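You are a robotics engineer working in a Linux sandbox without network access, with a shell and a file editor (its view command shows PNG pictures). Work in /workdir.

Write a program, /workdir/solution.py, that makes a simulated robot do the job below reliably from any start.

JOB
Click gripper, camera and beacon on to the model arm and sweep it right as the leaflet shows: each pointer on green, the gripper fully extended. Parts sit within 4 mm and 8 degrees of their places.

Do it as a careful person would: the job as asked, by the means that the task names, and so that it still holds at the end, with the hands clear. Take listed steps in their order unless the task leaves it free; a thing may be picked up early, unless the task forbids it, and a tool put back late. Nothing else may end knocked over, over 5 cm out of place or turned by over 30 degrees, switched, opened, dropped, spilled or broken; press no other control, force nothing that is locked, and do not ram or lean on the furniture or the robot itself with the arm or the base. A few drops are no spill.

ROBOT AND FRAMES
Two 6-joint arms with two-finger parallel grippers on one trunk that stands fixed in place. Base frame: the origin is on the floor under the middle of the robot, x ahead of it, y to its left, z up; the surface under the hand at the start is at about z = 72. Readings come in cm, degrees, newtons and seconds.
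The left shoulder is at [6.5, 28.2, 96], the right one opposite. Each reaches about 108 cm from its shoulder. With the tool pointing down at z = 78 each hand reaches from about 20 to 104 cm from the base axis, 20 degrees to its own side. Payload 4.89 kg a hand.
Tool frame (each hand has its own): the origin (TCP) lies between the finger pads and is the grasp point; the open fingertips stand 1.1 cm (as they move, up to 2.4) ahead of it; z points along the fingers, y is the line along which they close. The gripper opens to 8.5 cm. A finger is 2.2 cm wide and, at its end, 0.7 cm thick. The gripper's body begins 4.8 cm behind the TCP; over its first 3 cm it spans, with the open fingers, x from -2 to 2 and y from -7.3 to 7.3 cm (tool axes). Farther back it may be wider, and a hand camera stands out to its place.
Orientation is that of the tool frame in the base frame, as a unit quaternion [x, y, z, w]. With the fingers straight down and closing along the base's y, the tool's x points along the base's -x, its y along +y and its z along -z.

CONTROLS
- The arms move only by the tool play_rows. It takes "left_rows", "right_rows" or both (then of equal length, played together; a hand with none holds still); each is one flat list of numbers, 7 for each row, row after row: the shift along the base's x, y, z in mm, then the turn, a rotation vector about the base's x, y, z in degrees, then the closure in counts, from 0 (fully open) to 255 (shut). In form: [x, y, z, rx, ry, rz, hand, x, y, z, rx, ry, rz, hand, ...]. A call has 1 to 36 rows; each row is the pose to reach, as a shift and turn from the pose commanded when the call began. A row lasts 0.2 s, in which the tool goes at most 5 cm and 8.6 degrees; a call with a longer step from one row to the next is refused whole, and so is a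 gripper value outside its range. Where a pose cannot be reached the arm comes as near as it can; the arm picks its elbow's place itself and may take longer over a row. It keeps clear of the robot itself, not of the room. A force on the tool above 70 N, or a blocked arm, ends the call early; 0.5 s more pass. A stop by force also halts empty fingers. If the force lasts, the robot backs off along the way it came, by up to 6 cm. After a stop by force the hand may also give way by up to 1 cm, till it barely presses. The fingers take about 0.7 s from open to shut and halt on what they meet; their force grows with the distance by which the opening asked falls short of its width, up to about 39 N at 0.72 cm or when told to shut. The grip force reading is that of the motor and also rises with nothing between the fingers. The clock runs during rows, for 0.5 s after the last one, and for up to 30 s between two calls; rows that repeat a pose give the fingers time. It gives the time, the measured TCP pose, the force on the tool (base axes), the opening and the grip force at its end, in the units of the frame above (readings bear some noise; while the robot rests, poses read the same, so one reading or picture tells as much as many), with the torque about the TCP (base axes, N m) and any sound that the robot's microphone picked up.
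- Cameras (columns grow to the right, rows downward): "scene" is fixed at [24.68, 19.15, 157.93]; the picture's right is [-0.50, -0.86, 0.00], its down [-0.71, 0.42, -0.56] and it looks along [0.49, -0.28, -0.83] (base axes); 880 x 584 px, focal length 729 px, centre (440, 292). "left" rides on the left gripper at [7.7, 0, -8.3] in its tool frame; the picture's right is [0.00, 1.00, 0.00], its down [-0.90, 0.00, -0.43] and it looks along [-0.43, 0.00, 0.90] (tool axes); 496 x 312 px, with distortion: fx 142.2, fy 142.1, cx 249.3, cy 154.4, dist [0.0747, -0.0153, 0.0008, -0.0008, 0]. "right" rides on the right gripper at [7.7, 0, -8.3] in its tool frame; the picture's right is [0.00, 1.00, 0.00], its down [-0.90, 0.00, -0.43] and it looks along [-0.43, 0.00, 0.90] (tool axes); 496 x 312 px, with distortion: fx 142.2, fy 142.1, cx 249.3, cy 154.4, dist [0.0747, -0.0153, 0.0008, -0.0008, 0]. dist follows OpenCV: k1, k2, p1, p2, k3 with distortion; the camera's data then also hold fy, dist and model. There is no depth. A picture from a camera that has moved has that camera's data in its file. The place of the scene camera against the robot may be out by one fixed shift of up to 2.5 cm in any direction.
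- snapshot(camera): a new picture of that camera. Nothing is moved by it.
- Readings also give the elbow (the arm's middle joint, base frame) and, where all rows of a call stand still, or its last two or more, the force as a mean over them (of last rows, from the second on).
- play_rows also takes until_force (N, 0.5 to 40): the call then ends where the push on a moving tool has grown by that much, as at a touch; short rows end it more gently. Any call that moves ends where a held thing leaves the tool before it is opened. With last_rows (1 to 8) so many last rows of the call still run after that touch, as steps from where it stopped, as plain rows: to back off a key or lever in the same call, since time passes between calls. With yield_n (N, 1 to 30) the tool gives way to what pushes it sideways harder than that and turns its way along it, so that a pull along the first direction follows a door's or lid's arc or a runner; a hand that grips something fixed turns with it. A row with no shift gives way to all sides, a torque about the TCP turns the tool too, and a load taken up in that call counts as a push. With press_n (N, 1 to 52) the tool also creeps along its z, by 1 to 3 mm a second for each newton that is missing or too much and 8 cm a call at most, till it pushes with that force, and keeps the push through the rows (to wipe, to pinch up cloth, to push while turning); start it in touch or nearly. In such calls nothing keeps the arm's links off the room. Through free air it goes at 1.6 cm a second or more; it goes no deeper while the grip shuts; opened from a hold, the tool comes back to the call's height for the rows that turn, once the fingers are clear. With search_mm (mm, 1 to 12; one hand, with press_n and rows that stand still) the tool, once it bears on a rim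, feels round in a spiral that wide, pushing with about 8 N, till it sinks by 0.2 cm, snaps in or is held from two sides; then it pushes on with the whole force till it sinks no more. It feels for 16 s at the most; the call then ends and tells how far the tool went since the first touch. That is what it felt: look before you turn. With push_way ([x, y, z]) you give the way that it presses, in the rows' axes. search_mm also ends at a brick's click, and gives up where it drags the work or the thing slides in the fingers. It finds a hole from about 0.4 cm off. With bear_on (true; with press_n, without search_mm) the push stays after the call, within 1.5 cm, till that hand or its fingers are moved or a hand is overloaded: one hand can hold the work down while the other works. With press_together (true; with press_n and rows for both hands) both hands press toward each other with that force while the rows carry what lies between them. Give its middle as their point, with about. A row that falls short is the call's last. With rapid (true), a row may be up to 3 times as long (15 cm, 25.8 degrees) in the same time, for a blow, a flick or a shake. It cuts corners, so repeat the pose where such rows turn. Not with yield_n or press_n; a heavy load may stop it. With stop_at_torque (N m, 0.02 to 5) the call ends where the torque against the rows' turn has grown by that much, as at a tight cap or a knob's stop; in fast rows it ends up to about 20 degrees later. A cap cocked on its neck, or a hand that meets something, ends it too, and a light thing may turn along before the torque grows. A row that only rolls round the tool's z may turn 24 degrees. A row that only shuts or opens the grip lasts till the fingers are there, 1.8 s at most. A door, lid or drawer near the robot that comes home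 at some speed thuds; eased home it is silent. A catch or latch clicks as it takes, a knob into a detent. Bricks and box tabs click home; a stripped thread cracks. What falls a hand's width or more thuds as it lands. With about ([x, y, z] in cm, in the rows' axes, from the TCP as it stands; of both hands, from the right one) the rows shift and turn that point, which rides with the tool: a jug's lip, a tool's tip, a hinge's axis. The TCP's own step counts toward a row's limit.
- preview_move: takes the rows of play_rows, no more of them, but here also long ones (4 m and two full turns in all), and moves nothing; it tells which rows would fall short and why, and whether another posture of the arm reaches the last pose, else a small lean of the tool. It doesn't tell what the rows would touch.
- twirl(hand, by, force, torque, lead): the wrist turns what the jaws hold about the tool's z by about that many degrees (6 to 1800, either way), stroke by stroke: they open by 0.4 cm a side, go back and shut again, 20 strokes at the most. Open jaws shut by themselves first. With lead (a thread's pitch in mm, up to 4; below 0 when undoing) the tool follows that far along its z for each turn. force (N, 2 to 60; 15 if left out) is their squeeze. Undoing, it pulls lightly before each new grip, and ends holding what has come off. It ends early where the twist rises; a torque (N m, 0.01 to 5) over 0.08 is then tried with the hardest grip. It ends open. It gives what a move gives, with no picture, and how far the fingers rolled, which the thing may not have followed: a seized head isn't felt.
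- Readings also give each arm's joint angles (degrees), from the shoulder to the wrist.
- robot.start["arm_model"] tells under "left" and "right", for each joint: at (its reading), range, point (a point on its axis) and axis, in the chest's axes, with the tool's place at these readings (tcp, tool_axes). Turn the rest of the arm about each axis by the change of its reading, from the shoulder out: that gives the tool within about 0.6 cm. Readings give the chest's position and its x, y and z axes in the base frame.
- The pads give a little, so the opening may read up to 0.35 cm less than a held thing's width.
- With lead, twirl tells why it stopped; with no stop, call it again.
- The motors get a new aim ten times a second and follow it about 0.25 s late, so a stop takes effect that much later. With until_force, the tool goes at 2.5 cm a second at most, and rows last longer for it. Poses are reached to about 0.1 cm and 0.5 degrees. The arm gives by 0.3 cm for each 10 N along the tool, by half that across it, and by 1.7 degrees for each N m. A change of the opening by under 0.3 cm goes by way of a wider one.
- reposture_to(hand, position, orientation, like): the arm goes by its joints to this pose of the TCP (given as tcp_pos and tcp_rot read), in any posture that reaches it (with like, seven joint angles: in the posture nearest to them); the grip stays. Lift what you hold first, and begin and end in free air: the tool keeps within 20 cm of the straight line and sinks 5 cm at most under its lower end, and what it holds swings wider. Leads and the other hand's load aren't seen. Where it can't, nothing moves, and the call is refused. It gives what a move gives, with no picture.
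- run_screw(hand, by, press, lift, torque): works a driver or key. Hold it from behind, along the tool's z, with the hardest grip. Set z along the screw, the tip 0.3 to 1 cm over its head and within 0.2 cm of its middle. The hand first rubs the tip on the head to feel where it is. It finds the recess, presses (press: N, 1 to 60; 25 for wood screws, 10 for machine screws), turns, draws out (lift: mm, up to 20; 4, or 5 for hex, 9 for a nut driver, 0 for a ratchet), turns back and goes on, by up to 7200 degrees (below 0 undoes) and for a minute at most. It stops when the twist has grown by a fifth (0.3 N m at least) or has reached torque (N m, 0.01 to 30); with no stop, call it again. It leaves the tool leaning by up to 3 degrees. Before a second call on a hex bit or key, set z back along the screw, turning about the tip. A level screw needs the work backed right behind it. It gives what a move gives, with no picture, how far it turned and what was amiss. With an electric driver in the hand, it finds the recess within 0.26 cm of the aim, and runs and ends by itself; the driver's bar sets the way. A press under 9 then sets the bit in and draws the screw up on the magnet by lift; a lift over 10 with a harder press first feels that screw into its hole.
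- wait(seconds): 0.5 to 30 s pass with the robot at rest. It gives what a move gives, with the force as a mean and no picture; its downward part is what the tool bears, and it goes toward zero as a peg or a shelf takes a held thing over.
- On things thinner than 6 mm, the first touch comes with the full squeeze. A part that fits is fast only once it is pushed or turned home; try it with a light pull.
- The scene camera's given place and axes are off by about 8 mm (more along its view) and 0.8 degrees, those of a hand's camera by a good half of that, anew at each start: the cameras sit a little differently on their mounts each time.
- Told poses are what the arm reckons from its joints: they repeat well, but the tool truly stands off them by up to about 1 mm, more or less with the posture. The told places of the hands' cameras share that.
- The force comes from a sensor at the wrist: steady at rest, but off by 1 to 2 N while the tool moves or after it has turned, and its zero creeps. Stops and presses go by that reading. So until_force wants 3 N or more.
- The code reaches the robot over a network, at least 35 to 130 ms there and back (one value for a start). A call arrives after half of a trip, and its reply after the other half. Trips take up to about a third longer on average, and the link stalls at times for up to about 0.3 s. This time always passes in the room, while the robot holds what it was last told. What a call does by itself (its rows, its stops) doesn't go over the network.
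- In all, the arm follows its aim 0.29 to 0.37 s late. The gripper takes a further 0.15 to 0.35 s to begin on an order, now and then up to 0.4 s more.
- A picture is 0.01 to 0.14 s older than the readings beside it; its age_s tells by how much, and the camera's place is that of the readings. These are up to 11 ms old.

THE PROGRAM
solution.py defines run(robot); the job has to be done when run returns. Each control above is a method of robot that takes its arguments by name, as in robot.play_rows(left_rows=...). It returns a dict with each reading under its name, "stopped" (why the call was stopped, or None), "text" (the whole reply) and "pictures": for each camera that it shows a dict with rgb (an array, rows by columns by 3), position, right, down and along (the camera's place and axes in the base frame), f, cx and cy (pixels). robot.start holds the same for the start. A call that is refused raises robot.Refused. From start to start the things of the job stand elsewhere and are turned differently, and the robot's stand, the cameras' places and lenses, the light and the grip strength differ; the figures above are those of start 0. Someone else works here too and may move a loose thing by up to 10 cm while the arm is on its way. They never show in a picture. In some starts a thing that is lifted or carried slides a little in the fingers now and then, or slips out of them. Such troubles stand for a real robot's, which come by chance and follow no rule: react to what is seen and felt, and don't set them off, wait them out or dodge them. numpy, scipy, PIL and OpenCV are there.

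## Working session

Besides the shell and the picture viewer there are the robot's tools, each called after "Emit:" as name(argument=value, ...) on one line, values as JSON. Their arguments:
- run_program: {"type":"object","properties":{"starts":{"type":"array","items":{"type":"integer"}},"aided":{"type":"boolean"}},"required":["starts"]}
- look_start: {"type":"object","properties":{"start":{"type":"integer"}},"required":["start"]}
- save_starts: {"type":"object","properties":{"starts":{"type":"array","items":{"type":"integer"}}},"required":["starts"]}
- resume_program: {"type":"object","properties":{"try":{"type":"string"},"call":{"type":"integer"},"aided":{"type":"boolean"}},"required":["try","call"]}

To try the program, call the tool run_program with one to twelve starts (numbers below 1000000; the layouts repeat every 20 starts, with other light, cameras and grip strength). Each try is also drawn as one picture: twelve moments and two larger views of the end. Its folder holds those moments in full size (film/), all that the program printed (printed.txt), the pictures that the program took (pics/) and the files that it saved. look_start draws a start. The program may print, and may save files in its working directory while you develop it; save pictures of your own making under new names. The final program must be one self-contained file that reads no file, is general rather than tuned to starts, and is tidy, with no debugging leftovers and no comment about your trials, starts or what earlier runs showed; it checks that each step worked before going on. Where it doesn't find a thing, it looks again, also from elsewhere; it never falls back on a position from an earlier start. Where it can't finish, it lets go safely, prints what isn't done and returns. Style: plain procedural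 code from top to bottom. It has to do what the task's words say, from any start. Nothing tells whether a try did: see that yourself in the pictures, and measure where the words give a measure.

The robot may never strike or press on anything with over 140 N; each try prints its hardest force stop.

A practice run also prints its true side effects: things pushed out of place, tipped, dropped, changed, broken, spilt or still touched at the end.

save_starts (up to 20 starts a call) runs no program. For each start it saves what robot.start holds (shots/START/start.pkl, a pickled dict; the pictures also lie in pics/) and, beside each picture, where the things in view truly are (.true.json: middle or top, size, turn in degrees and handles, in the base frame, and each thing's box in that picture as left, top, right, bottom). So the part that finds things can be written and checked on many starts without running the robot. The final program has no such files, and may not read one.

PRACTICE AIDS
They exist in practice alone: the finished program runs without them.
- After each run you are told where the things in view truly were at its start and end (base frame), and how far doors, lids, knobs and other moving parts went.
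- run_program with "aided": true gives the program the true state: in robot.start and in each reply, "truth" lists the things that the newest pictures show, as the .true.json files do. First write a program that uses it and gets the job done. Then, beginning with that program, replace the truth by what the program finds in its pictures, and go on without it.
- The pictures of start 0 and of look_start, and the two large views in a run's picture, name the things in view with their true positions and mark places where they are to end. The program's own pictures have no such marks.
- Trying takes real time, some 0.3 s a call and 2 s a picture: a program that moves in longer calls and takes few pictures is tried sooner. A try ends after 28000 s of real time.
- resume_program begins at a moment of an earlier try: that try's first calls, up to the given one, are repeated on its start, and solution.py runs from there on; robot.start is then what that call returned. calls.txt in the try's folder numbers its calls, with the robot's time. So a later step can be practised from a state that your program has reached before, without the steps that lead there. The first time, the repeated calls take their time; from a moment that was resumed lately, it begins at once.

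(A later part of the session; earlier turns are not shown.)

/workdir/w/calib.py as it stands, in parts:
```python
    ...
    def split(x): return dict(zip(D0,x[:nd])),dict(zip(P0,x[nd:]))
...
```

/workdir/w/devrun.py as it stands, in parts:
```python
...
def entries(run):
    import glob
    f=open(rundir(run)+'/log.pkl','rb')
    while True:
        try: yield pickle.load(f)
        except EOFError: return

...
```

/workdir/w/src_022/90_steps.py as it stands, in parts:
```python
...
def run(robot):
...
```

Emit:
run_program(starts=[20,22,24,34,37,39,23,26])

```text
start 20: the program ran to its end; ended at 986 s after 391 calls; force stops 0; side effects: none; picture: runs/022_start20/film.png
truly, at the start (base frame, cm): beacon middle [61.7, 14.3, 73.9], turned -30.0 degrees; model gripper middle [62.5, 3.1, 74.2], turned -49.0 degrees; model camera middle [77.6, 5.2, 73.9], turned 107.0 degrees; turret middle [72.5, -13.7, 81.0], turned to -45.0 degrees (shut -45.0, open 0.0); upper arm middle [77.8, -8.4, 82.5], turned to -90.0 degrees (shut -90.0, open 45.0); slide middle [85.2, -1.0, 86.9], slid to -0.0 (shut 0.0, open 3.0); forearm middle [84.0, -2.2, 82.5], turned to -0.0 degrees (shut 0.0, open 110.0); wrist middle [85.8, -0.4, 84.7], turned to 90.0 degrees (shut -30.0, open 90.0); parts block middle [74.6, 2.9, 72.6], turned -75.0 degrees
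truly, at the end (base frame, cm): beacon middle [67.7, -9.2, 75.1], turned 155.0 degrees; model gripper middle [72.4, -33.1, 93.1], turned -1.0 degrees; model camera middle [72.4, -28.2, 97.7], turned 0.0 degrees; wrist middle [72.4, -25.9, 96.0], turned to 46.8 degrees (shut -30.0, open 90.0); slide middle [72.4, -30.6, 93.8], slid to 3.0 (shut 0.0, open 3.0); forearm middle [72.4, -22.1, 95.1], turned to 44.6 degrees (shut 0.0, open 110.0); upper arm middle [72.5, -15.7, 89.8], turned to 15.3 degrees (shut -90.0, open 45.0); turret middle [72.5, -13.7, 81.0], turned to -0.3 degrees (shut -45.0, open 0.0)
truly, parts that move: turret turns from -45 (shut) to 0 (open) degrees: -45 at the start, -45 to 0 on the way, -0.3 at the end; upper arm turns from -90 (shut) to 45 (open) degrees: -90 at the start, -90 to 15.3 on the way, 15.3 at the end; slide slides from 0 (shut) to 30 (open) mm: -0 at the start, -0 to 30 on the way, 30 at the end; forearm turns from 0 (shut) to 110 (open) degrees: -0 at the start, -0 to 45.9 on the way, 44.6 at the end; wrist turns from -30 (shut) to 90 (open) degrees: 90 at the start, 46.8 to 90 on the way, 46.8 at the end
 71.92]
[93] pick camera True right w 2.17 2.21 tilt8
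   [102] None snap
[102] push 0.0 right [-0.03 -0.06  0.01] Fz [0.5, 0.4, 1.9, 4.2] F [-0.6  0.2  4.2]
   [103] None pop
[110] seat camera False 0.64 [87.2   1.29 84.42]
[116] locate camera 0.62 [87.09  1.27 84.39]
[119]   there True 0.33 [87.13  1.27 84.4 ]
[121]   there False 0.21 [87.13  1.27 84.4 ]
[122] pick camera False right w 2.17 3.81 tilt8
[128] locate camera 0.6 [87.15  1.3  84.41]
[128] shift camera False right [87.15  1.3  84.41]
[138] stroke turret right -14.0 op [2.24, 2.24] dF [1, 4, 5, 2, 1]
[145]    turret [ 72.42 -13.69  72.01] [-12.95  -0.27   0.26  89.78  -0.03]
[152]   not at [87.15  1.3  84.41]
[158]   on seat? camera True 0.74
[158] locate camera 0.74 [77.04  6.85 84.43]
   [163] None snap
   [164] None pop
[170] set_down [56.06 -4.   72.04]
[170] shift camera True left [56.05 -3.96 71.95]
[180] stroke turret left -45.2 op [2.24, 2.24] dF [3, 4, 4, 1, 1]
[194] stroke turret left -45.2 op [2.27] dF [2, 2, 0, 1]
[201]    turret [ 72.49 -13.74  71.94] [-45.09   5.46   2.41  88.9    0.05]
[207] locate camera 0.73 [55.97 -3.91 71.98]
[216] pick camera True right w 2.17 2.21 tilt0
[219]   hold [0.04 0.   0.18] -0.2 [86.81  0.58 89.75]
[227] push -0.5798905499800376 right [ 0.11  0.12 -0.56] Fz [-0.2, 1.1, 1.5, 1.5, 2.3] F [1.4 1.4 2.5]
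   [232] None snap
[232] push 0.0 right [ 0.02 -0.01 -0.37] Fz [1.4, 2.7] F [1.8 1.3 3. ]
[246] locate beacon 0.65 [61.63 14.34 72.08]
[252]   there True 0.41 [61.65 14.38 72.11]
[254] pick beacon True right w 2.13 2.13 tilt4
   [264] None snap
[264] push 0.0 right [ 0.05 -0.06  0.25] Fz [1.8, 1.3, 1.2, 6.0] F [ 0.6 -0.8  6. ]
[282] stroke turret right 0.0 op [2.27, 2.27] dF [1, 5, 4, 5, 2, 3]
[289]    turret [ 72.42 -13.7   71.94] [-0.13  1.79  1.65 90.49  0.05]
[301] stroke elbow right 45.0 op [2.04, 2.07] dF [2, 2, 2, 3, 1, 1]
[309]    elbow [ 72.38 -13.68  71.97] [-0.26  1.47 46.55 89.8  -0.03]
[321] stroke wrist right 45.0 op [2.41, 2.41] dF [5, 6, 7, 9, 1, 2]
[328]    wrist [ 72.41 -13.66  71.87] [ 0.11  1.7  44.78 47.31  0.23]
[343] stroke shoulder right 105.0 op [2.27, 2.27, 2.27, 2.27] dF [0, 7, 8, 6, 4, 4, 7, 5, 4]
[350]    shoulder [ 72.37 -13.67  71.95] [ -1.36 104.57  44.15  47.5    0.1 ]
[360] stroke slide right 3.0 op [2.41, 2.41] dF [0, 4, 4, 4, 1, 1]
[366]    slide [ 72.33 -13.66  71.93] [ -0.14 105.15  44.64  46.64   2.92]
[391] end [ 72.38 -13.69  71.94] [  0.05 105.41  44.41  46.38   2.84] ['gripper', 'camera', 'beacon'] cpu 82
Done.

start 22: the program ran to its end; ended at 632 s after 255 calls; force stops 0; side effects: none; picture: runs/022_start22/film.png
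truly, at the start (base frame, cm): beacon middle [76.1, 17.7, 73.9], turned -165.0 degrees; model gripper middle [83.4, 10.4, 74.2], turned 97.0 degrees; model camera middle [64.8, 10.6, 73.9], turned 53.0 degrees; parts block middle [62.7, 17.1, 72.6], turned -87.0 degrees; turret middle [77.5, -3.7, 81.0], turned to -45.0 degrees (shut -45.0, open 0.0); upper arm middle [82.8, 1.6, 82.5], turned to -90.0 degrees (shut -90.0, open 45.0); slide middle [90.2, 9.0, 86.9], slid to -0.0 (shut 0.0, open 3.0); wrist middle [90.8, 9.6, 84.7], turned to 90.0 degrees (shut -30.0, open 90.0); forearm middle [89.0, 7.8, 82.5], turned to -0.0 degrees (shut 0.0, open 110.0)
truly, at the end (base frame, cm): beacon middle [72.7, 0.8, 75.1], turned 107.0 degrees; model gripper middle [77.3, -23.3, 92.9], turned 179.0 degrees; model camera middle [77.4, -18.3, 97.5], turned -1.0 degrees; slide middle [77.3, -20.8, 93.7], slid to 3.0 (shut 0.0, open 3.0); wrist middle [77.4, -16.1, 95.9], turned to 45.3 degrees (shut -30.0, open 90.0); forearm middle [77.4, -12.2, 95.0], turned to 45.3 degrees (shut 0.0, open 110.0); parts block middle [62.7, 17.1, 72.6], turned -87.0 degrees; upper arm middle [77.5, -5.7, 89.7], turned to 15.7 degrees (shut -90.0, open 45.0)
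truly, parts that move: turret turns from -45 (shut) to 0 (open) degrees: -45 at the start, -45 to 0 on the way, -0.5 at the end; upper arm turns from -90 (shut) to 45 (open) degrees: -90 at the start, -90 to 15.7 on the way, 15.7 at the end; slide slides from 0 (shut) to 30 (open) mm: -0 at the start, -0 to 30 on the way, 30 at the end; wrist turns from -30 (shut) to 90 (open) degrees: 90 at the start, 45.3 to 90 on the way, 45.3 at the end; forearm turns from 0 (shut) to 110 (open) degrees: -0 at the start, -0 to 46.3 on the way, 45.3 at the end
[17] survey [113.74  20.87  85.3 ]
[32] mount left True 0.72 [ 0.03  0.06 -1.22] [77.57 -3.6  71.95] [-44.97  -0.03   0.18  89.98   0.08]
[39] locate gripper 0.69 [83.45 10.51 72.04]
[44]   there True 0.45 [83.43 10.52 71.98]
[46] pick gripper True left w 2.96 3.0 tilt25
   [55] None snap
[55] push 0.0 left [-0.08  0.04  0.01] Fz [0.9, 0.1, 2.7, 4.5] F [0.7 2.2 4.5]
[69] locate camera 0.55 [64.92 10.72 71.97]
[73]   there True 0.49 [64.9  10.76 71.97]
[75]   there True 0.36 [64.91 10.72 71.96]
[77] pick camera True left w 2.17 2.21 tilt12
   [85] None snap
[85] push 0.0 left [-0.   -0.05  0.04] Fz [-0.6, -0.0, 2.7] F [ 0.1 -0.3  2.7]
[98] locate beacon 0.71 [76.19 17.84 72.04]
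[103]   there True 0.41 [76.18 17.82 72.06]
[105] pick beacon True left w 2.13 2.11 tilt4
   [114] None snap
[114] push 0.0 left [-0.05 -0.02  0.2 ] Fz [-0.4, -0.4, 0.6, 4.7] F [-2.6  1.1  4.7]
[132] stroke turret left 0.0 op [2.23, 2.23] dF [1, 2, 1, 3, 1, 2]
[138]    turret [77.58 -3.57 71.96] [ 0.14 -0.01  0.31 90.02  0.03]
[149] stroke elbow left 45.0 op [2.04, 2.09] dF [0, 3, 1, 2, 0, 1]
[156]    elbow [77.55 -3.58 72.  ] [-0.04  0.11 46.82 89.57 -0.06]
[166] stroke wrist left 45.0 op [2.4, 2.4] dF [0, 5, 5, 5, 3, 3]
[174]    wrist [77.55 -3.57 71.92] [-0.2   0.19 45.46 45.31  0.06]
[191] mount right True 0.69 [-0.22  0.24  0.29] [77.45 -3.78 72.02] [-0.3  -0.04 45.62 45.69  0.02]
[205] stroke shoulder right 105.0 op [2.23, 2.28, 2.28, 2.28] dF [0, 6, 8, 7, 8, 7, 5, 5, 4]
[212]    shoulder [77.44 -3.8  72.03] [ -1.   104.98  45.17  46.08  -0.08]
[222] stroke slide right 3.0 op [2.35, 2.35] dF [1, 4, 4, 5, 0, 0]
[230]    slide [77.45 -3.83 71.97] [ -0.28 105.38  45.61  45.09   2.95]
[255] end [77.41 -3.8  72.01] [ -0.3  105.56  45.39  45.36   2.88] ['gripper', 'camera', 'beacon'] cpu 44
Done.

start 24: the program ran to its end; ended at 644 s after 261 calls; force stops 0; side effects: none; picture: runs/022_start24/film.png
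truly, at the start (base frame, cm): beacon middle [70.3, 19.6, 74.1], turned -115.0 degrees; model gripper middle [68.7, -0.7, 74.2], turned 49.0 degrees; model camera middle [75.0, 7.4, 73.9], turned -88.0 degrees; turret middle [72.5, -13.7, 81.0], turned to -45.0 degrees (shut -45.0, open 0.0); parts block middle [69.0, 16.9, 72.6], turned -115.0 degrees; upper arm middle [77.8, -8.4, 82.5], turned to -90.0 degrees (shut -90.0, open 45.0); slide middle [85.2, -1.0, 86.9], slid to -0.0 (shut 0.0, open 3.0); wrist middle [85.8, -0.4, 84.7], turned to 90.0 degrees (shut -30.0, open 90.0); forearm middle [84.0, -2.2, 82.5], turned to -0.0 degrees (shut 0.0, open 110.0); arm leaflet middle [98.9, 11.0, 85.3], turned -73.0 degrees
truly, at the end (base frame, cm): beacon middle [67.7, -9.2, 75.1], turned -173.0 degrees; model gripper middle [72.5, -33.4, 92.7], turned -180.0 degrees; model camera middle [72.5, -28.4, 97.4], turned -180.0 degrees; wrist middle [72.5, -26.1, 95.8], turned to 45.7 degrees (shut -30.0, open 90.0); slide middle [72.5, -30.9, 93.5], slid to 3.0 (shut 0.0, open 3.0); forearm middle [72.5, -22.3, 94.9], turned to 45.4 degrees (shut 0.0, open 110.0); upper arm middle [72.5, -15.8, 89.7], turned to 16.0 degrees (shut -90.0, open 45.0); turret middle [72.5, -13.7, 81.0], turned to 0.0 degrees (shut -45.0, open 0.0); parts block middle [69.0, 16.9, 72.6], turned -115.0 degrees
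truly, parts that move: turret turns from -45 (shut) to 0 (open) degrees: -45 at the start, -45 to 0 on the way, 0 at the end; upper arm turns from -90 (shut) to 45 (open) degrees: -90 at the start, -90 to 16 on the way, 16 at the end; slide slides from 0 (shut) to 30 (open) mm: -0 at the start, -0 to 30 on the way, 30 at the end; wrist turns from -30 (shut) to 90 (open) degrees: 90 at the start, 45.7 to 90 on the way, 45.7 at the end; forearm turns from 0 (shut) to 110 (open) degrees: -0 at the start, -0 to 46.6 on the way, 45.4 at the end
[17] survey [103.4   13.34  85.01]
[31] mount left True 0.77 [-0.21  0.24 -0.83] [ 72.47 -13.7   72.03] [-44.95  -0.17   0.27  89.79   0.04]
[37] locate gripper 0.76 [68.65 -0.72 72.05]
[45] pick gripper True left w 2.96 3.0 tilt8
   [55] None snap
[55] push 0.0 left [-0.01  0.03 -0.12] Fz [0.2, -0.0, 0.7, 4.1] F [0.9 0.7 4.1]
[69] locate camera 0.73 [74.99  7.41 72.04]
[76] pick camera True left w 2.17 2.25 tilt12
   [86] None snap
[86] push 0.0 left [-0.02 -0.04 -0.01] Fz [0.9, 3.2, 4.2, 5.0] F [ 0.  -0.7  5. ]
[100] locate beacon 0.72 [70.2  19.62 72.35]
[106]   there True 0.49 [70.24 19.62 72.37]
[108] pick beacon True left w 2.13 2.16 tilt4
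   [116] None snap
[116] push 0.0 left [-0.02  0.02  0.11] Fz [-0.4, -0.4, 3.9] F [-0.2  1.2  3.9]
[135] stroke turret left 0.0 op [2.25, 2.25] dF [2, 5, 1, 4, 3, 3]
[141]    turret [ 72.44 -13.7   72.05] [-0.04 -0.16  0.07 89.91  0.05]
[152] stroke elbow left 45.0 op [2.04, 2.07] dF [0, 2, 4, 4, 1, 1]
[160]    elbow [ 72.45 -13.7   72.03] [ 0.06  0.09 46.95 89.17 -0.05]
[171] stroke wrist left 45.0 op [2.4, 2.4] dF [2, 6, 8, 6, 2, 3]
[179]    wrist [ 72.44 -13.69  72.01] [-0.06 -0.09 45.5  46.33  0.06]
[197] mount right True 0.73 [ 0.01 -0.43 -1.15] [ 72.51 -13.69  71.9 ] [-0.01 -0.   45.3  46.13  0.06]
[211] stroke shoulder right 105.0 op [2.25, 2.28, 2.25, 2.25] dF [0, 10, 9, 10, 8, 8, 7, 7, 7]
[218]    shoulder [ 72.47 -13.74  71.88] [ -2.66 104.97  45.21  46.13  -0.09]
[228] stroke slide right 3.0 op [2.4, 2.4] dF [1, 3, 3, 5, 0, 0]
[236]    slide [ 72.46 -13.74  71.88] [  0.14 105.73  45.57  45.6    2.98]
[261] end [ 72.47 -13.78  71.88] [  0.16 105.69  45.58  45.56   2.94] ['gripper', 'camera', 'beacon'] cpu 41
Done.

start 34: the program ran to its end; ended at 612 s after 251 calls; force stops 0; side effects: none; picture: runs/022_start34/film.png
truly, at the start (base frame, cm): beacon middle [53.5, 21.9, 73.9], turned 48.0 degrees; model gripper middle [59.9, 9.6, 74.2], turned -139.0 degrees; model camera middle [73.0, 13.2, 73.9], turned -20.0 degrees; turret middle [72.5, -3.7, 81.0], turned to -45.0 degrees (shut -45.0, open 0.0); upper arm middle [77.8, 1.6, 82.5], turned to -90.0 degrees (shut -90.0, open 45.0); parts block middle [72.6, 19.3, 72.6], turned -121.0 degrees; slide middle [85.2, 9.0, 86.9], slid to -0.0 (shut 0.0, open 3.0); forearm middle [84.0, 7.8, 82.5], turned to -0.0 degrees (shut 0.0, open 110.0); wrist middle [85.8, 9.6,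 84.7], turned to 90.0 degrees (shut -30.0, open 90.0)
truly, at the end (base frame, cm): beacon middle [67.7, 0.8, 75.1], turned -18.0 degrees; model gripper middle [72.4, -23.1, 93.4], turned 180.0 degrees; model camera middle [72.4, -18.0, 97.9], turned 0.0 degrees; slide middle [72.4, -20.6, 94.1], slid to 3.0 (shut 0.0, open 3.0); wrist middle [72.5, -15.8, 96.2], turned to 45.1 degrees (shut -30.0, open 90.0); forearm middle [72.5, -12.0, 95.1], turned to 45.2 degrees (shut 0.0, open 110.0); upper arm middle [72.5, -5.6, 89.8], turned to 14.6 degrees (shut -90.0, open 45.0)
truly, parts that move: turret turns from -45 (shut) to 0 (open) degrees: -45 at the start, -45 to 0 on the way, -0.2 at the end; upper arm turns from -90 (shut) to 45 (open) degrees: -90 at the start, -90 to 14.6 on the way, 14.6 at the end; slide slides from 0 (shut) to 30 (open) mm: -0 at the start, -0 to 30 on the way, 30 at the end; forearm turns from 0 (shut) to 110 (open) degrees: -0 at the start, -0 to 46.1 on the way, 45.2 at the end; wrist turns from -30 (shut) to 90 (open) degrees: 90 at the start, 45.1 to 90 on the way, 45.1 at the end
[17] survey [97.99 15.87 85.94]
[32] mount left True 0.78 [ 0.21 -0.22 -0.12] [72.54 -3.71 72.06] [-44.98  -0.18   0.18  90.49   0.08]
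[38] locate gripper 0.74 [59.96  9.54 72.06]
[45] pick gripper True left w 2.96 3.0 tilt0
   [55] None snap
[55] push 0.0 left [-0.01  0.03 -0.05] Fz [-0.0, -0.2, 3.3, 4.1] F [0.7 0.2 4.1]
[68] locate camera 0.65 [73.08 13.2  72.03]
[71]   there True 0.49 [73.09 13.22 72.03]
[73]   there True 0.36 [73.08 13.23 72.02]
[75] pick camera True left w 2.17 2.19 tilt0
   [84] None snap
[84] push 0.0 left [-0.03  0.03  0.01] Fz [0.1, 2.6, 0.9, 4.7] F [ 0.4 -0.3  4.7]
[98] locate beacon 0.75 [53.54 21.88 72.09]
[105] pick beacon True left w 2.13 2.16 tilt4
   [114] None snap
[114] push 0.0 left [-0.08  0.04  0.12] Fz [0.6, 0.3, 0.8, 5.0] F [-3.6  0.9  5. ]
[132] stroke turret left 0.0 op [2.24, 2.24] dF [1, 2, 3, 4, 2, 1]
[138]    turret [72.51 -3.76 72.06] [ 0.06 -0.19  0.27 89.87  0.03]
[149] stroke elbow left 45.0 op [2.05, 2.08] dF [0, 3, 3, 4, 0, 0]
[156]    elbow [72.56 -3.73 72.07] [-0.07  0.25 46.5  89.84 -0.05]
[168] stroke wrist left 45.0 op [2.4, 2.4] dF [0, 4, 4, 5, 2, 1]
[174]    wrist [72.51 -3.75 72.05] [-0.05  0.07 44.8  45.65  0.07]
[191] mount right True 0.76 [ 0.06 -0.55  0.89] [72.52 -3.64 72.01] [ 0.07  0.02 45.1  45.4   0.05]
[205] stroke shoulder right 105.0 op [2.24, 2.27, 2.27, 2.27] dF [1, 8, 7, 8, 7, 8, 7, 3, 3]
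[212]    shoulder [72.5  -3.67 71.98] [ -1.67 103.94  45.    45.44  -0.05]
[222] stroke slide right 3.0 op [2.35, 2.35] dF [1, 4, 4, 6, 0, 0]
[228]    slide [72.5  -3.63 72.  ] [ -0.33 104.73  45.02  44.95   2.92]
[251] end [72.51 -3.66 71.95] [ -0.28 104.58  45.24  44.75   2.92] ['gripper', 'camera', 'beacon'] cpu 36
Done.

start 37: the program ran to its end; ended at 696 s after 276 calls; force stops 0; side effects: none; picture: runs/022_start37/film.png
truly, at the start (base frame, cm): beacon middle [70.7, 15.9, 73.1], turned -42.0 degrees; model gripper middle [73.4, -1.2, 74.2], turned -118.0 degrees; model camera middle [74.6, 3.7, 73.9], turned 99.0 degrees; turret middle [72.5, -13.7, 81.0], turned to -45.0 degrees (shut -45.0, open 0.0); upper arm middle [77.8, -8.4, 82.5], turned to -90.0 degrees (shut -90.0, open 45.0); parts block middle [64.2, 8.1, 72.6], turned -91.0 degrees; slide middle [85.2, -1.0, 86.9], slid to -0.0 (shut 0.0, open 3.0); forearm middle [84.0, -2.2, 82.5], turned to -0.0 degrees (shut 0.0, open 110.0); wrist middle [85.8, -0.4, 84.7], turned to 90.0 degrees (shut -30.0, open 90.0)
truly, at the end (base frame, cm): beacon middle [67.7, -9.2, 75.1], turned 14.0 degrees; model gripper middle [72.4, -33.2, 93.3], turned 0.0 degrees; model camera middle [72.4, -28.0, 97.8], turned 180.0 degrees; wrist middle [72.5, -25.8, 96.1], turned to 45.1 degrees (shut -30.0, open 90.0); slide middle [72.4, -30.6, 94.0], slid to 3.0 (shut 0.0, open 3.0); forearm middle [72.5, -22.0, 95.1], turned to 45.1 degrees (shut 0.0, open 110.0); upper arm middle [72.5, -15.6, 89.8], turned to 14.8 degrees (shut -90.0, open 45.0); turret middle [72.5, -13.7, 81.0], turned to -0.2 degrees (shut -45.0, open 0.0); parts block middle [64.2, 8.1, 72.6], turned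 -91.0 degrees
truly, parts that move: turret turns from -45 (shut) to 0 (open) degrees: -45 at the start, -45 to 0 on the way, -0.2 at the end; upper arm turns from -90 (shut) to 45 (open) degrees: -90 at the start, -90 to 14.8 on the way, 14.8 at the end; slide slides from 0 (shut) to 30 (open) mm: -0 at the start, -0 to 30 on the way, 30 at the end; forearm turns from 0 (shut) to 110 (open) degrees: -0 at the start, -0 to 46 on the way, 45.1 at the end; wrist turns from -30 (shut) to 90 (open) degrees: 90 at the start, 45.1 to 90 on the way, 45.1 at the end
[17] survey [100.12  18.36  85.66]
[31] mount left True 0.8 [-0.06  0.15  1.12] [ 72.53 -13.68  72.01] [-45.03  -0.13   0.29  90.13   0.05]
[38] locate gripper 0.69 [73.46 -1.22 72.04]
[45] pick gripper True left w 2.15 2.2 tilt16
   [55] None snap
[55] push 0.0 left [-0.07 -0.04  0.03] Fz [0.3, -0.4, 2.2, 4.8] F [-0.5 -0.2  4.8]
[68] locate camera 0.7 [74.62  3.72 72.01]
[75] pick camera True left w 2.17 2.2 tilt12
   [83] None snap
[83] push 0.0 left [0.01 0.02 0.06] Fz [0.1, 2.1, 4.3] F [-0.3  0.2  4.3]
[96] locate beacon 0.7 [69.02 14.92 73.19]
[103]   there True 0.36 [69.03 14.91 73.21]
[105] pick beacon True left w 2.13 2.13 tilt68
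[108]   hold [ 0.16  0.   -0.06] -0.3 [57.98 -3.97 75.69]
   [109] stopped in row 14 (left hand): the force on the tool changed by as muc None
[111] set_down [58.   -4.   72.03]
[117] locate beacon 0.65 [58.06 -3.94 72.09]
[122]   there True 0.46 [57.98 -3.94 72.11]
[124] pick beacon True left w 2.13 2.13 tilt4
   [133] None snap
[133] push 0.0 left [-0.1   0.01  0.11] Fz [0.1, 0.1, 0.6, 4.7] F [-3.4  1.9  4.7]
[151] stroke turret left 0.0 op [2.24, 2.24] dF [1, 2, 2, 1, 2, 2]
[158]    turret [ 72.51 -13.71  72.01] [-0.14 -0.1  -0.01 90.26  0.05]
[169] stroke elbow left 45.0 op [2.03, 2.06] dF [1, 3, 0, 3, 3, 2]
[178]    elbow [ 72.53 -13.7   72.05] [-0.23  0.68 46.41 89.72 -0.06]
[189] stroke wrist left 45.0 op [2.42, 2.42] dF [0, 5, 5, 4, 3, 2]
[196]    wrist [ 72.52 -13.69  71.97] [-0.27  0.59 44.88 45.57  0.05]
[214] mount right True 0.62 [-0.19 -0.32  0.42] [ 72.41 -13.63  71.91] [-0.24  0.53 45.05 45.25  0.06]
[227] stroke shoulder right 105.0 op [2.27, 2.27, 2.27, 2.27] dF [0, 8, 7, 6, 5, 4, 6, 2, 2]
[234]    shoulder [ 72.4  -13.68  71.88] [ -1.74 104.07  44.79  45.43  -0.06]
[244] stroke slide right 3.0 op [2.34, 2.34] dF [0, 3, 4, 4, 1, 1]
[250]    slide [ 72.36 -13.66  71.9 ] [ -0.22 104.68  45.23  44.75   2.91]
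[276] end [ 72.38 -13.67  71.9 ] [ -0.09 104.82  45.1   44.67   2.87] ['gripper', 'camera', 'beacon'] cpu 44
Done.

start 39: the program ran to its end; ended at 655 s after 260 calls; force stops 0; side effects: none; picture: runs/022_start39/film.png
truly, at the start (base frame, cm): beacon middle [80.9, 14.3, 73.9], turned 143.0 degrees; model gripper middle [59.3, -16.8, 74.2], turned 69.0 degrees; model camera middle [77.8, -4.8, 73.9], turned 165.0 degrees; turret middle [77.5, -23.7, 81.0], turned to -45.0 degrees (shut -45.0, open 0.0); upper arm middle [82.8, -18.4, 82.5], turned to -90.0 degrees (shut -90.0, open 45.0); parts block middle [73.5, 2.3, 72.6], turned -90.0 degrees; slide middle [90.2, -11.0, 86.9], slid to -0.0 (shut 0.0, open 3.0); forearm middle [89.0, -12.2, 82.5], turned to -0.0 degrees (shut 0.0, open 110.0)
truly, at the end (base frame, cm): beacon middle [72.7, -19.2, 75.1], turned 80.0 degrees; model gripper middle [77.3, -43.2, 93.3], turned 179.0 degrees; model camera middle [77.3, -38.1, 97.8], turned 179.0 degrees; forearm middle [77.4, -32.1, 95.1], turned to 44.4 degrees (shut 0.0, open 110.0); wrist middle [77.4, -35.9, 96.1], turned to 45.8 degrees (shut -30.0, open 90.0); slide middle [77.3, -40.7, 94.0], slid to 3.0 (shut 0.0, open 3.0); upper arm middle [77.5, -25.7, 89.8], turned to 15.2 degrees (shut -90.0, open 45.0); turret middle [77.5, -23.7, 81.0], turned to -0.6 degrees (shut -45.0, open 0.0)
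truly, parts that move: turret turns from -45 (shut) to 0 (open) degrees: -45 at the start, -45 to 0 on the way, -0.6 at the end; upper arm turns from -90 (shut) to 45 (open) degrees: -90 at the start, -90 to 15.2 on the way, 15.2 at the end; slide slides from 0 (shut) to 30 (open) mm: -0 at the start, -0 to 30 on the way, 30 at the end; forearm turns from 0 (shut) to 110 (open) degrees: -0 at the start, -0 to 46.1 on the way, 44.4 at the end; wrist turns from -30 (shut) to 90 (open) degrees: 90 at the start, 45.8 to 90 on the way, 45.8 at the end
[17] survey [107.55  -0.7   85.96]
[33] mount left True 0.8 [-0.36 -0.5  -0.57] [ 77.48 -23.71  71.95] [-44.93  -0.08   0.26  90.1    0.05]
[40] locate gripper 0.73 [ 59.3  -16.84  71.92]
[55] mount right True 0.7 [0.22 0.12 0.14] [ 77.47 -23.61  72.11] [-44.68   0.27   0.15  90.39   0.02]
[62] pick gripper True right w 2.15 2.21 tilt8
   [71] None snap
[71] push 0.0 right [-0.    0.05 -0.2 ] Fz [-0.1, -0.3, 0.7, 4.3] F [-0.1  0.5  4.3]
[84] locate camera 0.69 [77.76 -4.69 72.2 ]
[89]   there True 0.47 [77.82 -4.69 72.16]
[91] pick camera True right w 2.17 2.21 tilt8
[93]   hold [0.03 0.   0.12] -0.1 [92.12 -8.66 87.7 ]
   [99] None snap
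[99] push 0.0 right [-0.05  0.01 -0.11] Fz [0.6, 0.6, 5.2] F [-0.8  0.   5.2]
[115] locate beacon 0.76 [80.92 14.3  72.04]
[123] pick beacon True left w 2.13 2.16 tilt4
   [132] None snap
[132] push 0.0 left [-0.02 -0.03  0.07] Fz [0.2, -0.9, 0.0, 4.3] F [-1.3  0.6  4.3]
[150] stroke turret left 0.0 op [2.28, 2.28] dF [2, 1, 3, 1, 2, 2]
[157]    turret [ 77.48 -23.73  71.92] [ 0.12  0.01  0.09 89.94  0.04]
[169] stroke elbow right 45.0 op [2.09, 2.09] dF [4, 2, 3, 2, 0, 0]
[177]    elbow [ 77.46 -23.58  72.14] [ 0.47 -0.1  46.64 89.82 -0.03]
[187] stroke wrist right 45.0 op [2.4, 2.4] dF [5, 6, 3, 3, 2, 2]
[194]    wrist [ 77.47 -23.56  72.08] [ 0.25  0.28 44.56 46.15  0.17]
[209] stroke shoulder right 105.0 op [2.23, 2.28, 2.28, 2.28] dF [0, 4, 3, 1, 3, 5, 10, 3, 3]
[216]    shoulder [ 77.46 -23.58  72.13] [ -1.53 104.56  44.01  46.46   0.06]
[226] stroke slide right 3.0 op [2.4, 2.4] dF [0, 5, 4, 5, 1, 1]
[234]    slide [ 77.47 -23.55  72.16] [ -0.55 105.56  44.25  45.43   2.86]
[260] end [ 77.45 -23.59  72.1 ] [ -0.75 105.17  44.35  45.42   2.96] ['gripper', 'camera', 'beacon'] cpu 38
Done.

start 23: the program ran to its end; ended at 681 s after 271 calls; force stops 0; side effects: none; picture: runs/022_start23/film.png
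truly, at the start (base frame, cm): beacon middle [77.3, 15.2, 73.9], turned -132.0 degrees; model gripper middle [62.9, -0.3, 74.2], turned 5.0 degrees; model camera middle [74.3, 10.2, 73.9], turned -150.0 degrees; turret middle [72.5, -13.7, 81.0], turned to -45.0 degrees (shut -45.0, open 0.0); parts block middle [68.5, 12.3, 72.6], turned -90.0 degrees; upper arm middle [77.8, -8.4, 82.5], turned to -90.0 degrees (shut -90.0, open 45.0); slide middle [85.2, -1.0, 86.9], slid to -0.0 (shut 0.0, open 3.0); wrist middle [85.8, -0.4, 84.7], turned to 90.0 degrees (shut -30.0, open 90.0); forearm middle [84.0, -2.2, 82.5], turned to -0.0 degrees (shut 0.0, open 110.0)
truly, at the end (base frame, cm): beacon middle [67.7, -9.2, 75.1], turned -159.0 degrees; model gripper middle [72.5, -33.3, 93.2], turned 0.0 degrees; model camera middle [72.5, -28.2, 97.7], turned 0.0 degrees; wrist middle [72.5, -26.0, 96.0], turned to 44.6 degrees (shut -30.0, open 90.0); slide middle [72.5, -30.8, 93.9], slid to 3.0 (shut 0.0, open 3.0); forearm middle [72.5, -22.1, 95.0], turned to 45.5 degrees (shut 0.0, open 110.0); upper arm middle [72.5, -15.7, 89.8], turned to 15.3 degrees (shut -90.0, open 45.0); turret middle [72.5, -13.7, 81.0], turned to -0.1 degrees (shut -45.0, open 0.0); parts block middle [68.5, 12.3, 72.6], turned -90.0 degrees
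truly, parts that move: turret turns from -45 (shut) to 0 (open) degrees: -45 at the start, -45 to 0 on the way, -0.1 at the end; upper arm turns from -90 (shut) to 45 (open) degrees: -90 at the start, -90 to 15.3 on the way, 15.3 at the end; slide slides from 0 (shut) to 30 (open) mm: -0 at the start, -0 to 30 on the way, 30 at the end; wrist turns from -30 (shut) to 90 (open) degrees: 90 at the start, 44.6 to 90 on the way, 44.6 at the end; forearm turns from 0 (shut) to 110 (open) degrees: -0 at the start, -0 to 46.5 on the way, 45.5 at the end
[17] survey [100.34  13.6   86.04]
[31] mount left True 0.8 [-0.37 -0.38  0.66] [ 72.49 -13.74  72.09] [-45.05  -0.16   0.05  90.34   0.06]
[37] locate gripper 0.71 [62.9  -0.29 72.08]
[45] pick gripper True left w 2.96 3.03 tilt8
   [54] None snap
[54] push 0.0 left [ 0.04 -0.02 -0.08] Fz [0.1, 0.3, 2.6, 5.0] F [-0.7  0.5  5. ]
[68] locate camera 0.7 [74.26 10.19 72.08]
[75] pick camera True left w 2.17 2.18 tilt12
   [76] stopped in row 9 (left hand): the held thing left the tool; the comman None
[76]   travel failed left [87.18  1.03 91.64] [78.01  9.15 82.33]
[82] locate camera 0.67 [75.09  9.94 72.08]
[89] pick camera True left w 2.17 2.18 tilt12
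   [98] None snap
[98] push 0.0 left [-0.02 -0.05  0.04] Fz [-0.4, 1.4, 3.5] F [-0.9  0.9  3.5]
[112] locate beacon 0.66 [77.3  15.18 72.13]
[117]   there True 0.46 [77.29 15.18 72.16]
[119] pick beacon True left w 2.13 2.15 tilt4
   [128] None snap
[128] push 0.0 left [ 0.   -0.01  0.18] Fz [-0.2, -0.1, 1.5, 4.5] F [-1.2  0.2  4.5]
[146] stroke turret left 0.0 op [2.26, 2.26] dF [1, 1, 3, 4, 3, 3]
[152]    turret [ 72.47 -13.7   72.08] [-0.01 -0.21  0.04 90.46  0.07]
[163] stroke elbow left 45.0 op [2.04, 2.07] dF [2, 3, 4, 4, 3, 3]
[171]    elbow [ 72.48 -13.72  72.1 ] [ 0.07 -0.33 47.12 89.46 -0.06]
[181] stroke wrist left 45.0 op [2.37, 2.37] dF [0, 8, 8, 7, 5, 5]
[189]    wrist [ 72.5  -13.69  72.07] [ 0.28  0.07 45.59 44.75  0.05]
[207] mount right True 0.7 [0.19 0.19 0.14] [ 72.53 -13.73  72.04] [-0.14  0.08 45.31 45.11  0.07]
[220] stroke shoulder right 105.0 op [2.26, 2.29, 2.26, 2.26] dF [1, 8, 9, 10, 7, 6, 7, 4, 4]
[227]    shoulder [ 72.5  -13.74  72.04] [ -2.98 104.56  45.15  45.41  -0.05]
[237] stroke slide right 3.0 op [2.37, 2.37] dF [0, 3, 3, 5, 0, 0]
[246]    slide [ 72.48 -13.74  72.05] [ -0.15 105.31  45.41  44.49   2.95]
[271] end [ 72.48 -13.75  72.06] [ -0.19 105.22  45.35  44.59   2.97] ['gripper', 'camera', 'beacon'] cpu 45
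Done.

start 26: the program ran to its end; ended at 681 s after 292 calls; force stops 0; side effects: none; picture: runs/022_start26/film.png
truly, at the start (base frame, cm): beacon middle [91.8, 21.6, 73.9], turned 26.0 degrees; model gripper middle [65.5, 7.8, 74.2], turned -165.0 degrees; model camera middle [72.5, 26.4, 73.9], turned 145.0 degrees; parts block middle [68.5, 26.8, 72.6], turned -103.0 degrees; turret middle [77.5, -3.7, 81.0], turned to -45.0 degrees (shut -45.0, open 0.0); upper arm middle [82.8, 1.6, 82.5], turned to -90.0 degrees (shut -90.0, open 45.0)
truly, at the end (base frame, cm): beacon middle [72.7, 0.8, 75.1], turned 37.0 degrees; model gripper middle [77.5, -23.1, 93.4], turned -180.0 degrees; model camera middle [77.5, -18.0, 97.9], turned 0.0 degrees; slide middle [77.5, -20.6, 94.1], slid to 3.0 (shut 0.0, open 3.0); wrist middle [77.5, -15.8, 96.2], turned to 45.6 degrees (shut -30.0, open 90.0); forearm middle [77.5, -12.0, 95.1], turned to 44.9 degrees (shut 0.0, open 110.0); parts block middle [68.5, 26.8, 72.6], turned -103.0 degrees; upper arm middle [77.5, -5.6, 89.8], turned to 14.7 degrees (shut -90.0, open 45.0)
truly, parts that move: turret turns from -45 (shut) to 0 (open) degrees: -45 at the start, -45 to 0 on the way, -0.1 at the end; upper arm turns from -90 (shut) to 45 (open) degrees: -90 at the start, -90 to 14.7 on the way, 14.7 at the end; slide slides from 0 (shut) to 30 (open) mm: -0 at the start, -0 to 30 on the way, 30 at the end; wrist turns from -30 (shut) to 90 (open) degrees: 90 at the start, 45.6 to 90 on the way, 45.6 at the end; forearm turns from 0 (shut) to 110 (open) degrees: -0 at the start, -0 to 45.9 on the way, 44.9 at the end
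[17] survey [115.62  27.65  85.94]
[31] mount left True 0.79 [ 0.35 -0.11  0.1 ] [77.48 -3.69 71.97] [-44.88   0.08  -0.1   90.49   0.03]
[37] locate gripper 0.67 [65.51  7.8  72.03]
[44] pick gripper True left w 2.96 3.04 tilt8
   [53] None snap
[53] push 0.0 left [ 0.01 -0.02 -0.02] Fz [0.3, 0.3, 1.1, 4.4] F [-0.1  0.1  4.4]
[66] locate camera 0.72 [72.48 26.41 72.  ]
[73] pick camera True left w 2.17 2.21 tilt12
   [81] None snap
[81] push 0.0 left [-0.03 -0.02  0.06] Fz [0.1, -1.9] F [-1.  -0.8 -1.9]
   [82] None pop
[89] seat camera False 0.71 [92.28 11.27 84.56]
[95] locate camera 0.69 [92.29 11.33 84.58]
[100]   there True 0.44 [92.26 11.31 84.58]
[102]   there True 0.43 [92.25 11.31 84.57]
[104] pick camera True left w 2.17 2.21 tilt16
   [112] None snap
[112] push 0.0 left [-0.02 -0.04 -0.06] Fz [0.0, 0.0, 1.7] F [ 0.3 -0.1  1.7]
[133] locate beacon 0.65 [97.15 29.59 72.09]
[138]   there True 0.46 [97.12 29.59 72.09]
[140] pick beacon True left w 2.13 2.16 tilt8
   [150] None snap
[150] push 0.0 left [-0.11 -0.03  0.23] Fz [1.3, 5.9, -0.4, 1.0] F [-0.9 -0.8  1. ]
[169] stroke turret left 0.0 op [2.29, 2.29] dF [1, 2, 2, 4, 2, 2]
[176]    turret [77.49 -3.69 72.02] [ 0.18  0.05  0.18 89.59  0.02]
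[186] stroke elbow left 45.0 op [2.04, 2.08] dF [1, 4, 5, 5, 2, 2]
[193]    elbow [77.47 -3.67 72.  ] [-0.14  0.03 46.24 89.38 -0.03]
[203] stroke wrist left 45.0 op [2.39, 2.39] dF [0, 5, 5, 5, 1, 2]
[211]    wrist [77.49 -3.64 71.94] [ 0.06  0.17 45.18 45.45  0.1 ]
[229] mount right True 0.72 [0.59 0.36 0.52] [77.56 -3.73 72.08] [-0.1   0.32 44.5  45.91  0.09]
[243] stroke shoulder right 105.0 op [2.25, 2.29, 2.25, 2.29] dF [0, 9, 8, 8, 7, 9, 9, 2, 2]
[250]    shoulder [77.56 -3.75 72.08] [ -3.57 104.36  44.52  46.08  -0.02]
[260] stroke slide right 3.0 op [2.39, 2.39] dF [0, 4, 3, 5, 0, 0]
[268]    slide [77.54 -3.77 72.08] [  0.25 104.75  44.98  45.44   2.93]
[292] end [77.54 -3.76 72.09] [  0.24 104.89  44.57  45.52   2.89] ['gripper', 'camera', 'beacon'] cpu 44
Done.
```

```bash
cd /workdir/w && export OMP_NUM_THREADS=1 && cat > pops.py <<'E'
import glob,sys,numpy as np
from devrun import entries
from scipy.spatial.transform import Rotation as R
np.set_printoptions(precision=2,suppress=True,linewidth=220,sign=' ')
for d in sorted(glob.glob('/workdir/runs/02[12]*')):
    n=d.split('/')[-1]; run=(int(n[:3]),int(n.split('start')[1]))
    E=[(a,k,{x:y for x,y in r.items() if x!='pictures'}) for a,k,r in entries(run)]
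    for i,(a,k,r) in enumerate(E):
        if r.get('heard') and 'snap' in r['heard'] and i+1<len(E):
            s='left' if 'left_rows' in k else 'right'; q=E[i+1][2]
            if s+'_tcp_pos' not in q: continue
            Rr=R.from_quat(r[s+'_tcp_rot']); M=Rr.as_matrix()
            dF=M.T@(np.array(r[s+'_ft_force'])-q[s+'_ft_force']); dM=M.T@(np.array(r[s+'_moment'])-q[s+'_moment'])
            dp=M.T@(np.array(q[s+'_tcp_pos'])-r[s+'_tcp_pos']); dr=(Rr.inv()*R.from_quat(q[s+'_tcp_rot'])).as_rotvec(degrees=True)
            print(n[1:3],'%3d'%run[1],'%3d'%i,s[0],'z%.0f'%r[s+'_tcp_pos'][2],'w%.2f'%r[s+'_opening'],'g%.0f'%r[s+'_finger_force'],'F',dF.round(1),'M',dM,'dp',dp,'dr',dr.round(1),q.get('heard') or '')
E
python pops.py
```

```text
21   1  87 l z91 w2.20 g34 F [ 0.   0.3 -5.5] M [ 0.28 -0.07 -0.01] dp [-0.    0.01 -0.  ] dr [ 0.  0.  0.] 
21   1 117 l z88 w2.20 g34 F [-0.9 -0.2 -4.4] M [ 0.05 -0.03 -0.04] dp [ 0.  0.  0.] dr [ 0.  0.  0.] 
21   1 168 l z77 w2.07 g34 F [-0.5  1.9 -3.4] M [ 0.18 -0.17 -0.05] dp [ 0.04  0.01 -0.01] dr [ 0.  -0.1 -0. ] 
21  12  74 l z91 w3.00 g43 F [-2.   1.6 -3.5] M [ 0.02  0.18 -0.16] dp [ 0.  0.  0.] dr [ 0.  0.  0.] 
21  12 149 l z88 w2.21 g43 F [ 0.1  0.6 -2.9] M [-0.03 -0.07 -0.17] dp [ 0.01 -0.03  0.14] dr [ 0.  0.  0.] 
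21  12 179 l z77 w2.16 g43 F [ 5.3  0.5 -5.5] M [-0.18  0.05 -0.02] dp [-0.01 -0.01  0.  ] dr [-0.2  0.1  0. ] 
21   3 174 r z91 w2.21 g31 F [ 1.2 -0.6 -2. ] M [ 0.09  0.    0.01] dp [ 0.03  0.04  0.09] dr [-0.4 -0.3  0.2] 
21   3 286 r z88 w2.21 g32 F [-1.2  0.3 -4.5] M [-0.    0.2  -0.01] dp [ 0.01  0.01 -0.  ] dr [-0.1 -0.1  0. ] 
21   3 316 l z77 w2.16 g32 F [ 0.9  2.3 -4.1] M [-0.23 -0.11  0.04] dp [ 0.   -0.01 -0.  ] dr [-0.3 -0.1  0. ] 
21   7 171 r z91 w2.99 g22 F [ 0.7  0.5 -2.4] M [-0.01 -0.13 -0.05] dp [-0.01 -0.1   0.1 ] dr [ 0.  0.  0.] pop
21   7 254 r z88 w2.20 g21 F [-0.5  0.4 -5. ] M [-0.02  0.05  0.04] dp [-0.01  0.01 -0.  ] dr [-0.   0.   0.1] 
21   7 309 l z78 w2.09 g22 F [-3.3 -0.5 -5.6] M [ 0.08 -0.1  -0.04] dp [ 0.02  0.01 -0.02] dr [ 0.1 -0.1 -0.1] 
21   7 512 r z94 w2.20 g22 F [-1.9 -0.3 -2.6] M [ 0.07 -0.07 -0.01] dp [ 0.04 -0.03  0.08] dr [ 0.1  0.3  0.3] 
22  20  54 l z91 w3.05 g33 F [-0.1 -0.1 -4.3] M [-0.03  0.06 -0.03] dp [ 0.03 -0.02  0.19] dr [ 0.  0.  0.] 
22  20 102 r z88 w2.21 g33 F [-0.4  0.5 -4.9] M [ 0.14  0.06  0.01] dp [ 0.  0.  0.] dr [-0.   0.1  0.2] pop
22  20 163 l z87 w2.21 g32 F [ 0.9 -0.1 -0.7] M [-0.05 -0.06  0.04] dp [ 1.9   0.02 -2.9 ] dr [-0.1 -0.1 -0. ] pop
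22  20 232 r z90 w2.21 g33 F [-2.1 -1.  -1.9] M [-0.04  0.06 -0.06] dp [ 0.01  0.    0.07] dr [ 0.  0.  0.] 
22  20 264 r z77 w2.13 g32 F [-1.9  0.5 -5.4] M [ 0.23  0.1  -0.03] dp [-0.    0.01 -0.01] dr [ 0.2 -0.1  0.1] 
22  22  55 l z91 w3.00 g39 F [-1.1  1.9 -4. ] M [ 0.    0.16  0.02] dp [-0.    0.   -0.01] dr [-0.  -0.  -0.1] 
22  22  85 l z88 w2.21 g40 F [ 0.7  0.6 -2.4] M [ 0.02 -0.04 -0.04] dp [ 0.01 -0.02  0.01] dr [ 0.  0.  0.] 
22  22 114 l z77 w2.11 g40 F [ 2.8 -0.1 -5. ] M [-0.06 -0.06  0.  ] dp [ 0.02  0.01 -0.  ] dr [ 0.  0.  0.] 
22  23  54 l z91 w3.00 g28 F [-0.1  0.4 -4.8] M [ 0.22 -0.08 -0.02] dp [ 0.02 -0.01  0.28] dr [ 0.  0.  0.] 
22  23  98 l z89 w2.18 g28 F [-0.9  1.5 -3.8] M [ 0.21  0.01  0.02] dp [-0.01  0.01 -0.01] dr [-0.1  0.1  0.1] 
22  23 128 l z77 w2.15 g29 F [ 0.9  0.5 -4.6] M [ 0.03  0.01 -0.  ] dp [ 0.    0.01 -0.01] dr [ 0.  0.  0.] 
22  24  55 l z91 w3.00 g34 F [-0.7  0.8 -4.2] M [-0.07  0.09 -0.06] dp [ 0.  0.  0.] dr [ 0.  0.  0.] 
22  24  86 l z88 w2.19 g34 F [ 0.8  0.5 -5. ] M [ 0.16 -0.07 -0.03] dp [ 0.01 -0.02 -0.01] dr [ 0.1 -0.1  0. ] 
22  24 116 l z77 w2.16 g34 F [ 1.   0.7 -4.3] M [ 0.17  0.08  0.01] dp [ 0.    0.01 -0.  ] dr [ 0.1  0.1 -0. ] 
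22  26  53 l z91 w3.00 g21 F [-0.4 -0.2 -3.9] M [-0.02  0.   -0.03] dp [-0.01  0.01  0.  ] dr [ 0.1 -0.  -0. ] 
22  26  81 l z88 w2.21 g20 F [-1.7 -0.1  1.4] M [-0.1  -0.   -0.06] dp [ 0.07  0.01 -0.09] dr [ 0.  0.  0.] pop
22  26 112 l z88 w2.21 g21 F [ 0.3  0.5 -1.5] M [ 0.13  0.04 -0.06] dp [ 0.   -0.01  0.09] dr [ 0.   0.  -0.1] 
22  26 150 l z77 w2.16 g21 F [ 0.9 -0.9 -1.4] M [-0.11 -0.05  0.01] dp [-0.07  0.02  0.05] dr [ 0.  0.  0.] 
22  34  55 l z91 w3.00 g33 F [ 0.1  0.4 -4.2] M [ 0.02  0.04 -0.02] dp [ 0.  0.  0.] dr [ 0.  0.  0.] 
22  34  84 l z88 w2.19 g33 F [-0.1 -0.6 -4.6] M [-0.07  0.14 -0.02] dp [ 0.    0.   -0.01] dr [ 0.  0.  0.] 
22  34 114 l z77 w2.16 g33 F [ 2.9 -1.2 -5.3] M [-0.07  0.02  0.01] dp [ 0.    0.01 -0.  ] dr [ 0.1 -0.  -0. ] 
22  37  55 l z91 w2.20 g24 F [-1.1  0.3 -4.6] M [ 0.01 -0.01 -0.  ] dp [ 0.01 -0.01 -0.  ] dr [ 0.1  0.1 -0. ] 
22  37  83 l z88 w2.20 g25 F [-0.6  0.2 -4.2] M [ 0.07  0.1  -0.02] dp [ 0.1  -0.01  0.23] dr [-0.3 -0.4  0. ] 
22  37 133 l z77 w2.13 g25 F [ 4.1 -0.  -5. ] M [ 0.13  0.06  0.01] dp [ 0.    0.01 -0.01] dr [ 0.1 -0.  -0. ] 
22  39  71 r z91 w2.21 g45 F [-1.2  0.  -3.8] M [ 0.15  0.1  -0.02] dp [ 0.  0.  0.] dr [ 0.1 -0.1 -0. ] 
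22  39  99 r z88 w2.21 g45 F [-0.5 -0.1 -5. ] M [ 0.12  0.12 -0.03] dp [-0.01  0.01  0.  ] dr [ 0.1  0.  -0. ] 
22  39 132 l z77 w2.16 g44 F [ 1.2 -0.6 -4.1] M [ 0.05  0.11 -0.03] dp [ 0.    0.01 -0.  ] dr [ 0.1 -0.  -0. ] 
```

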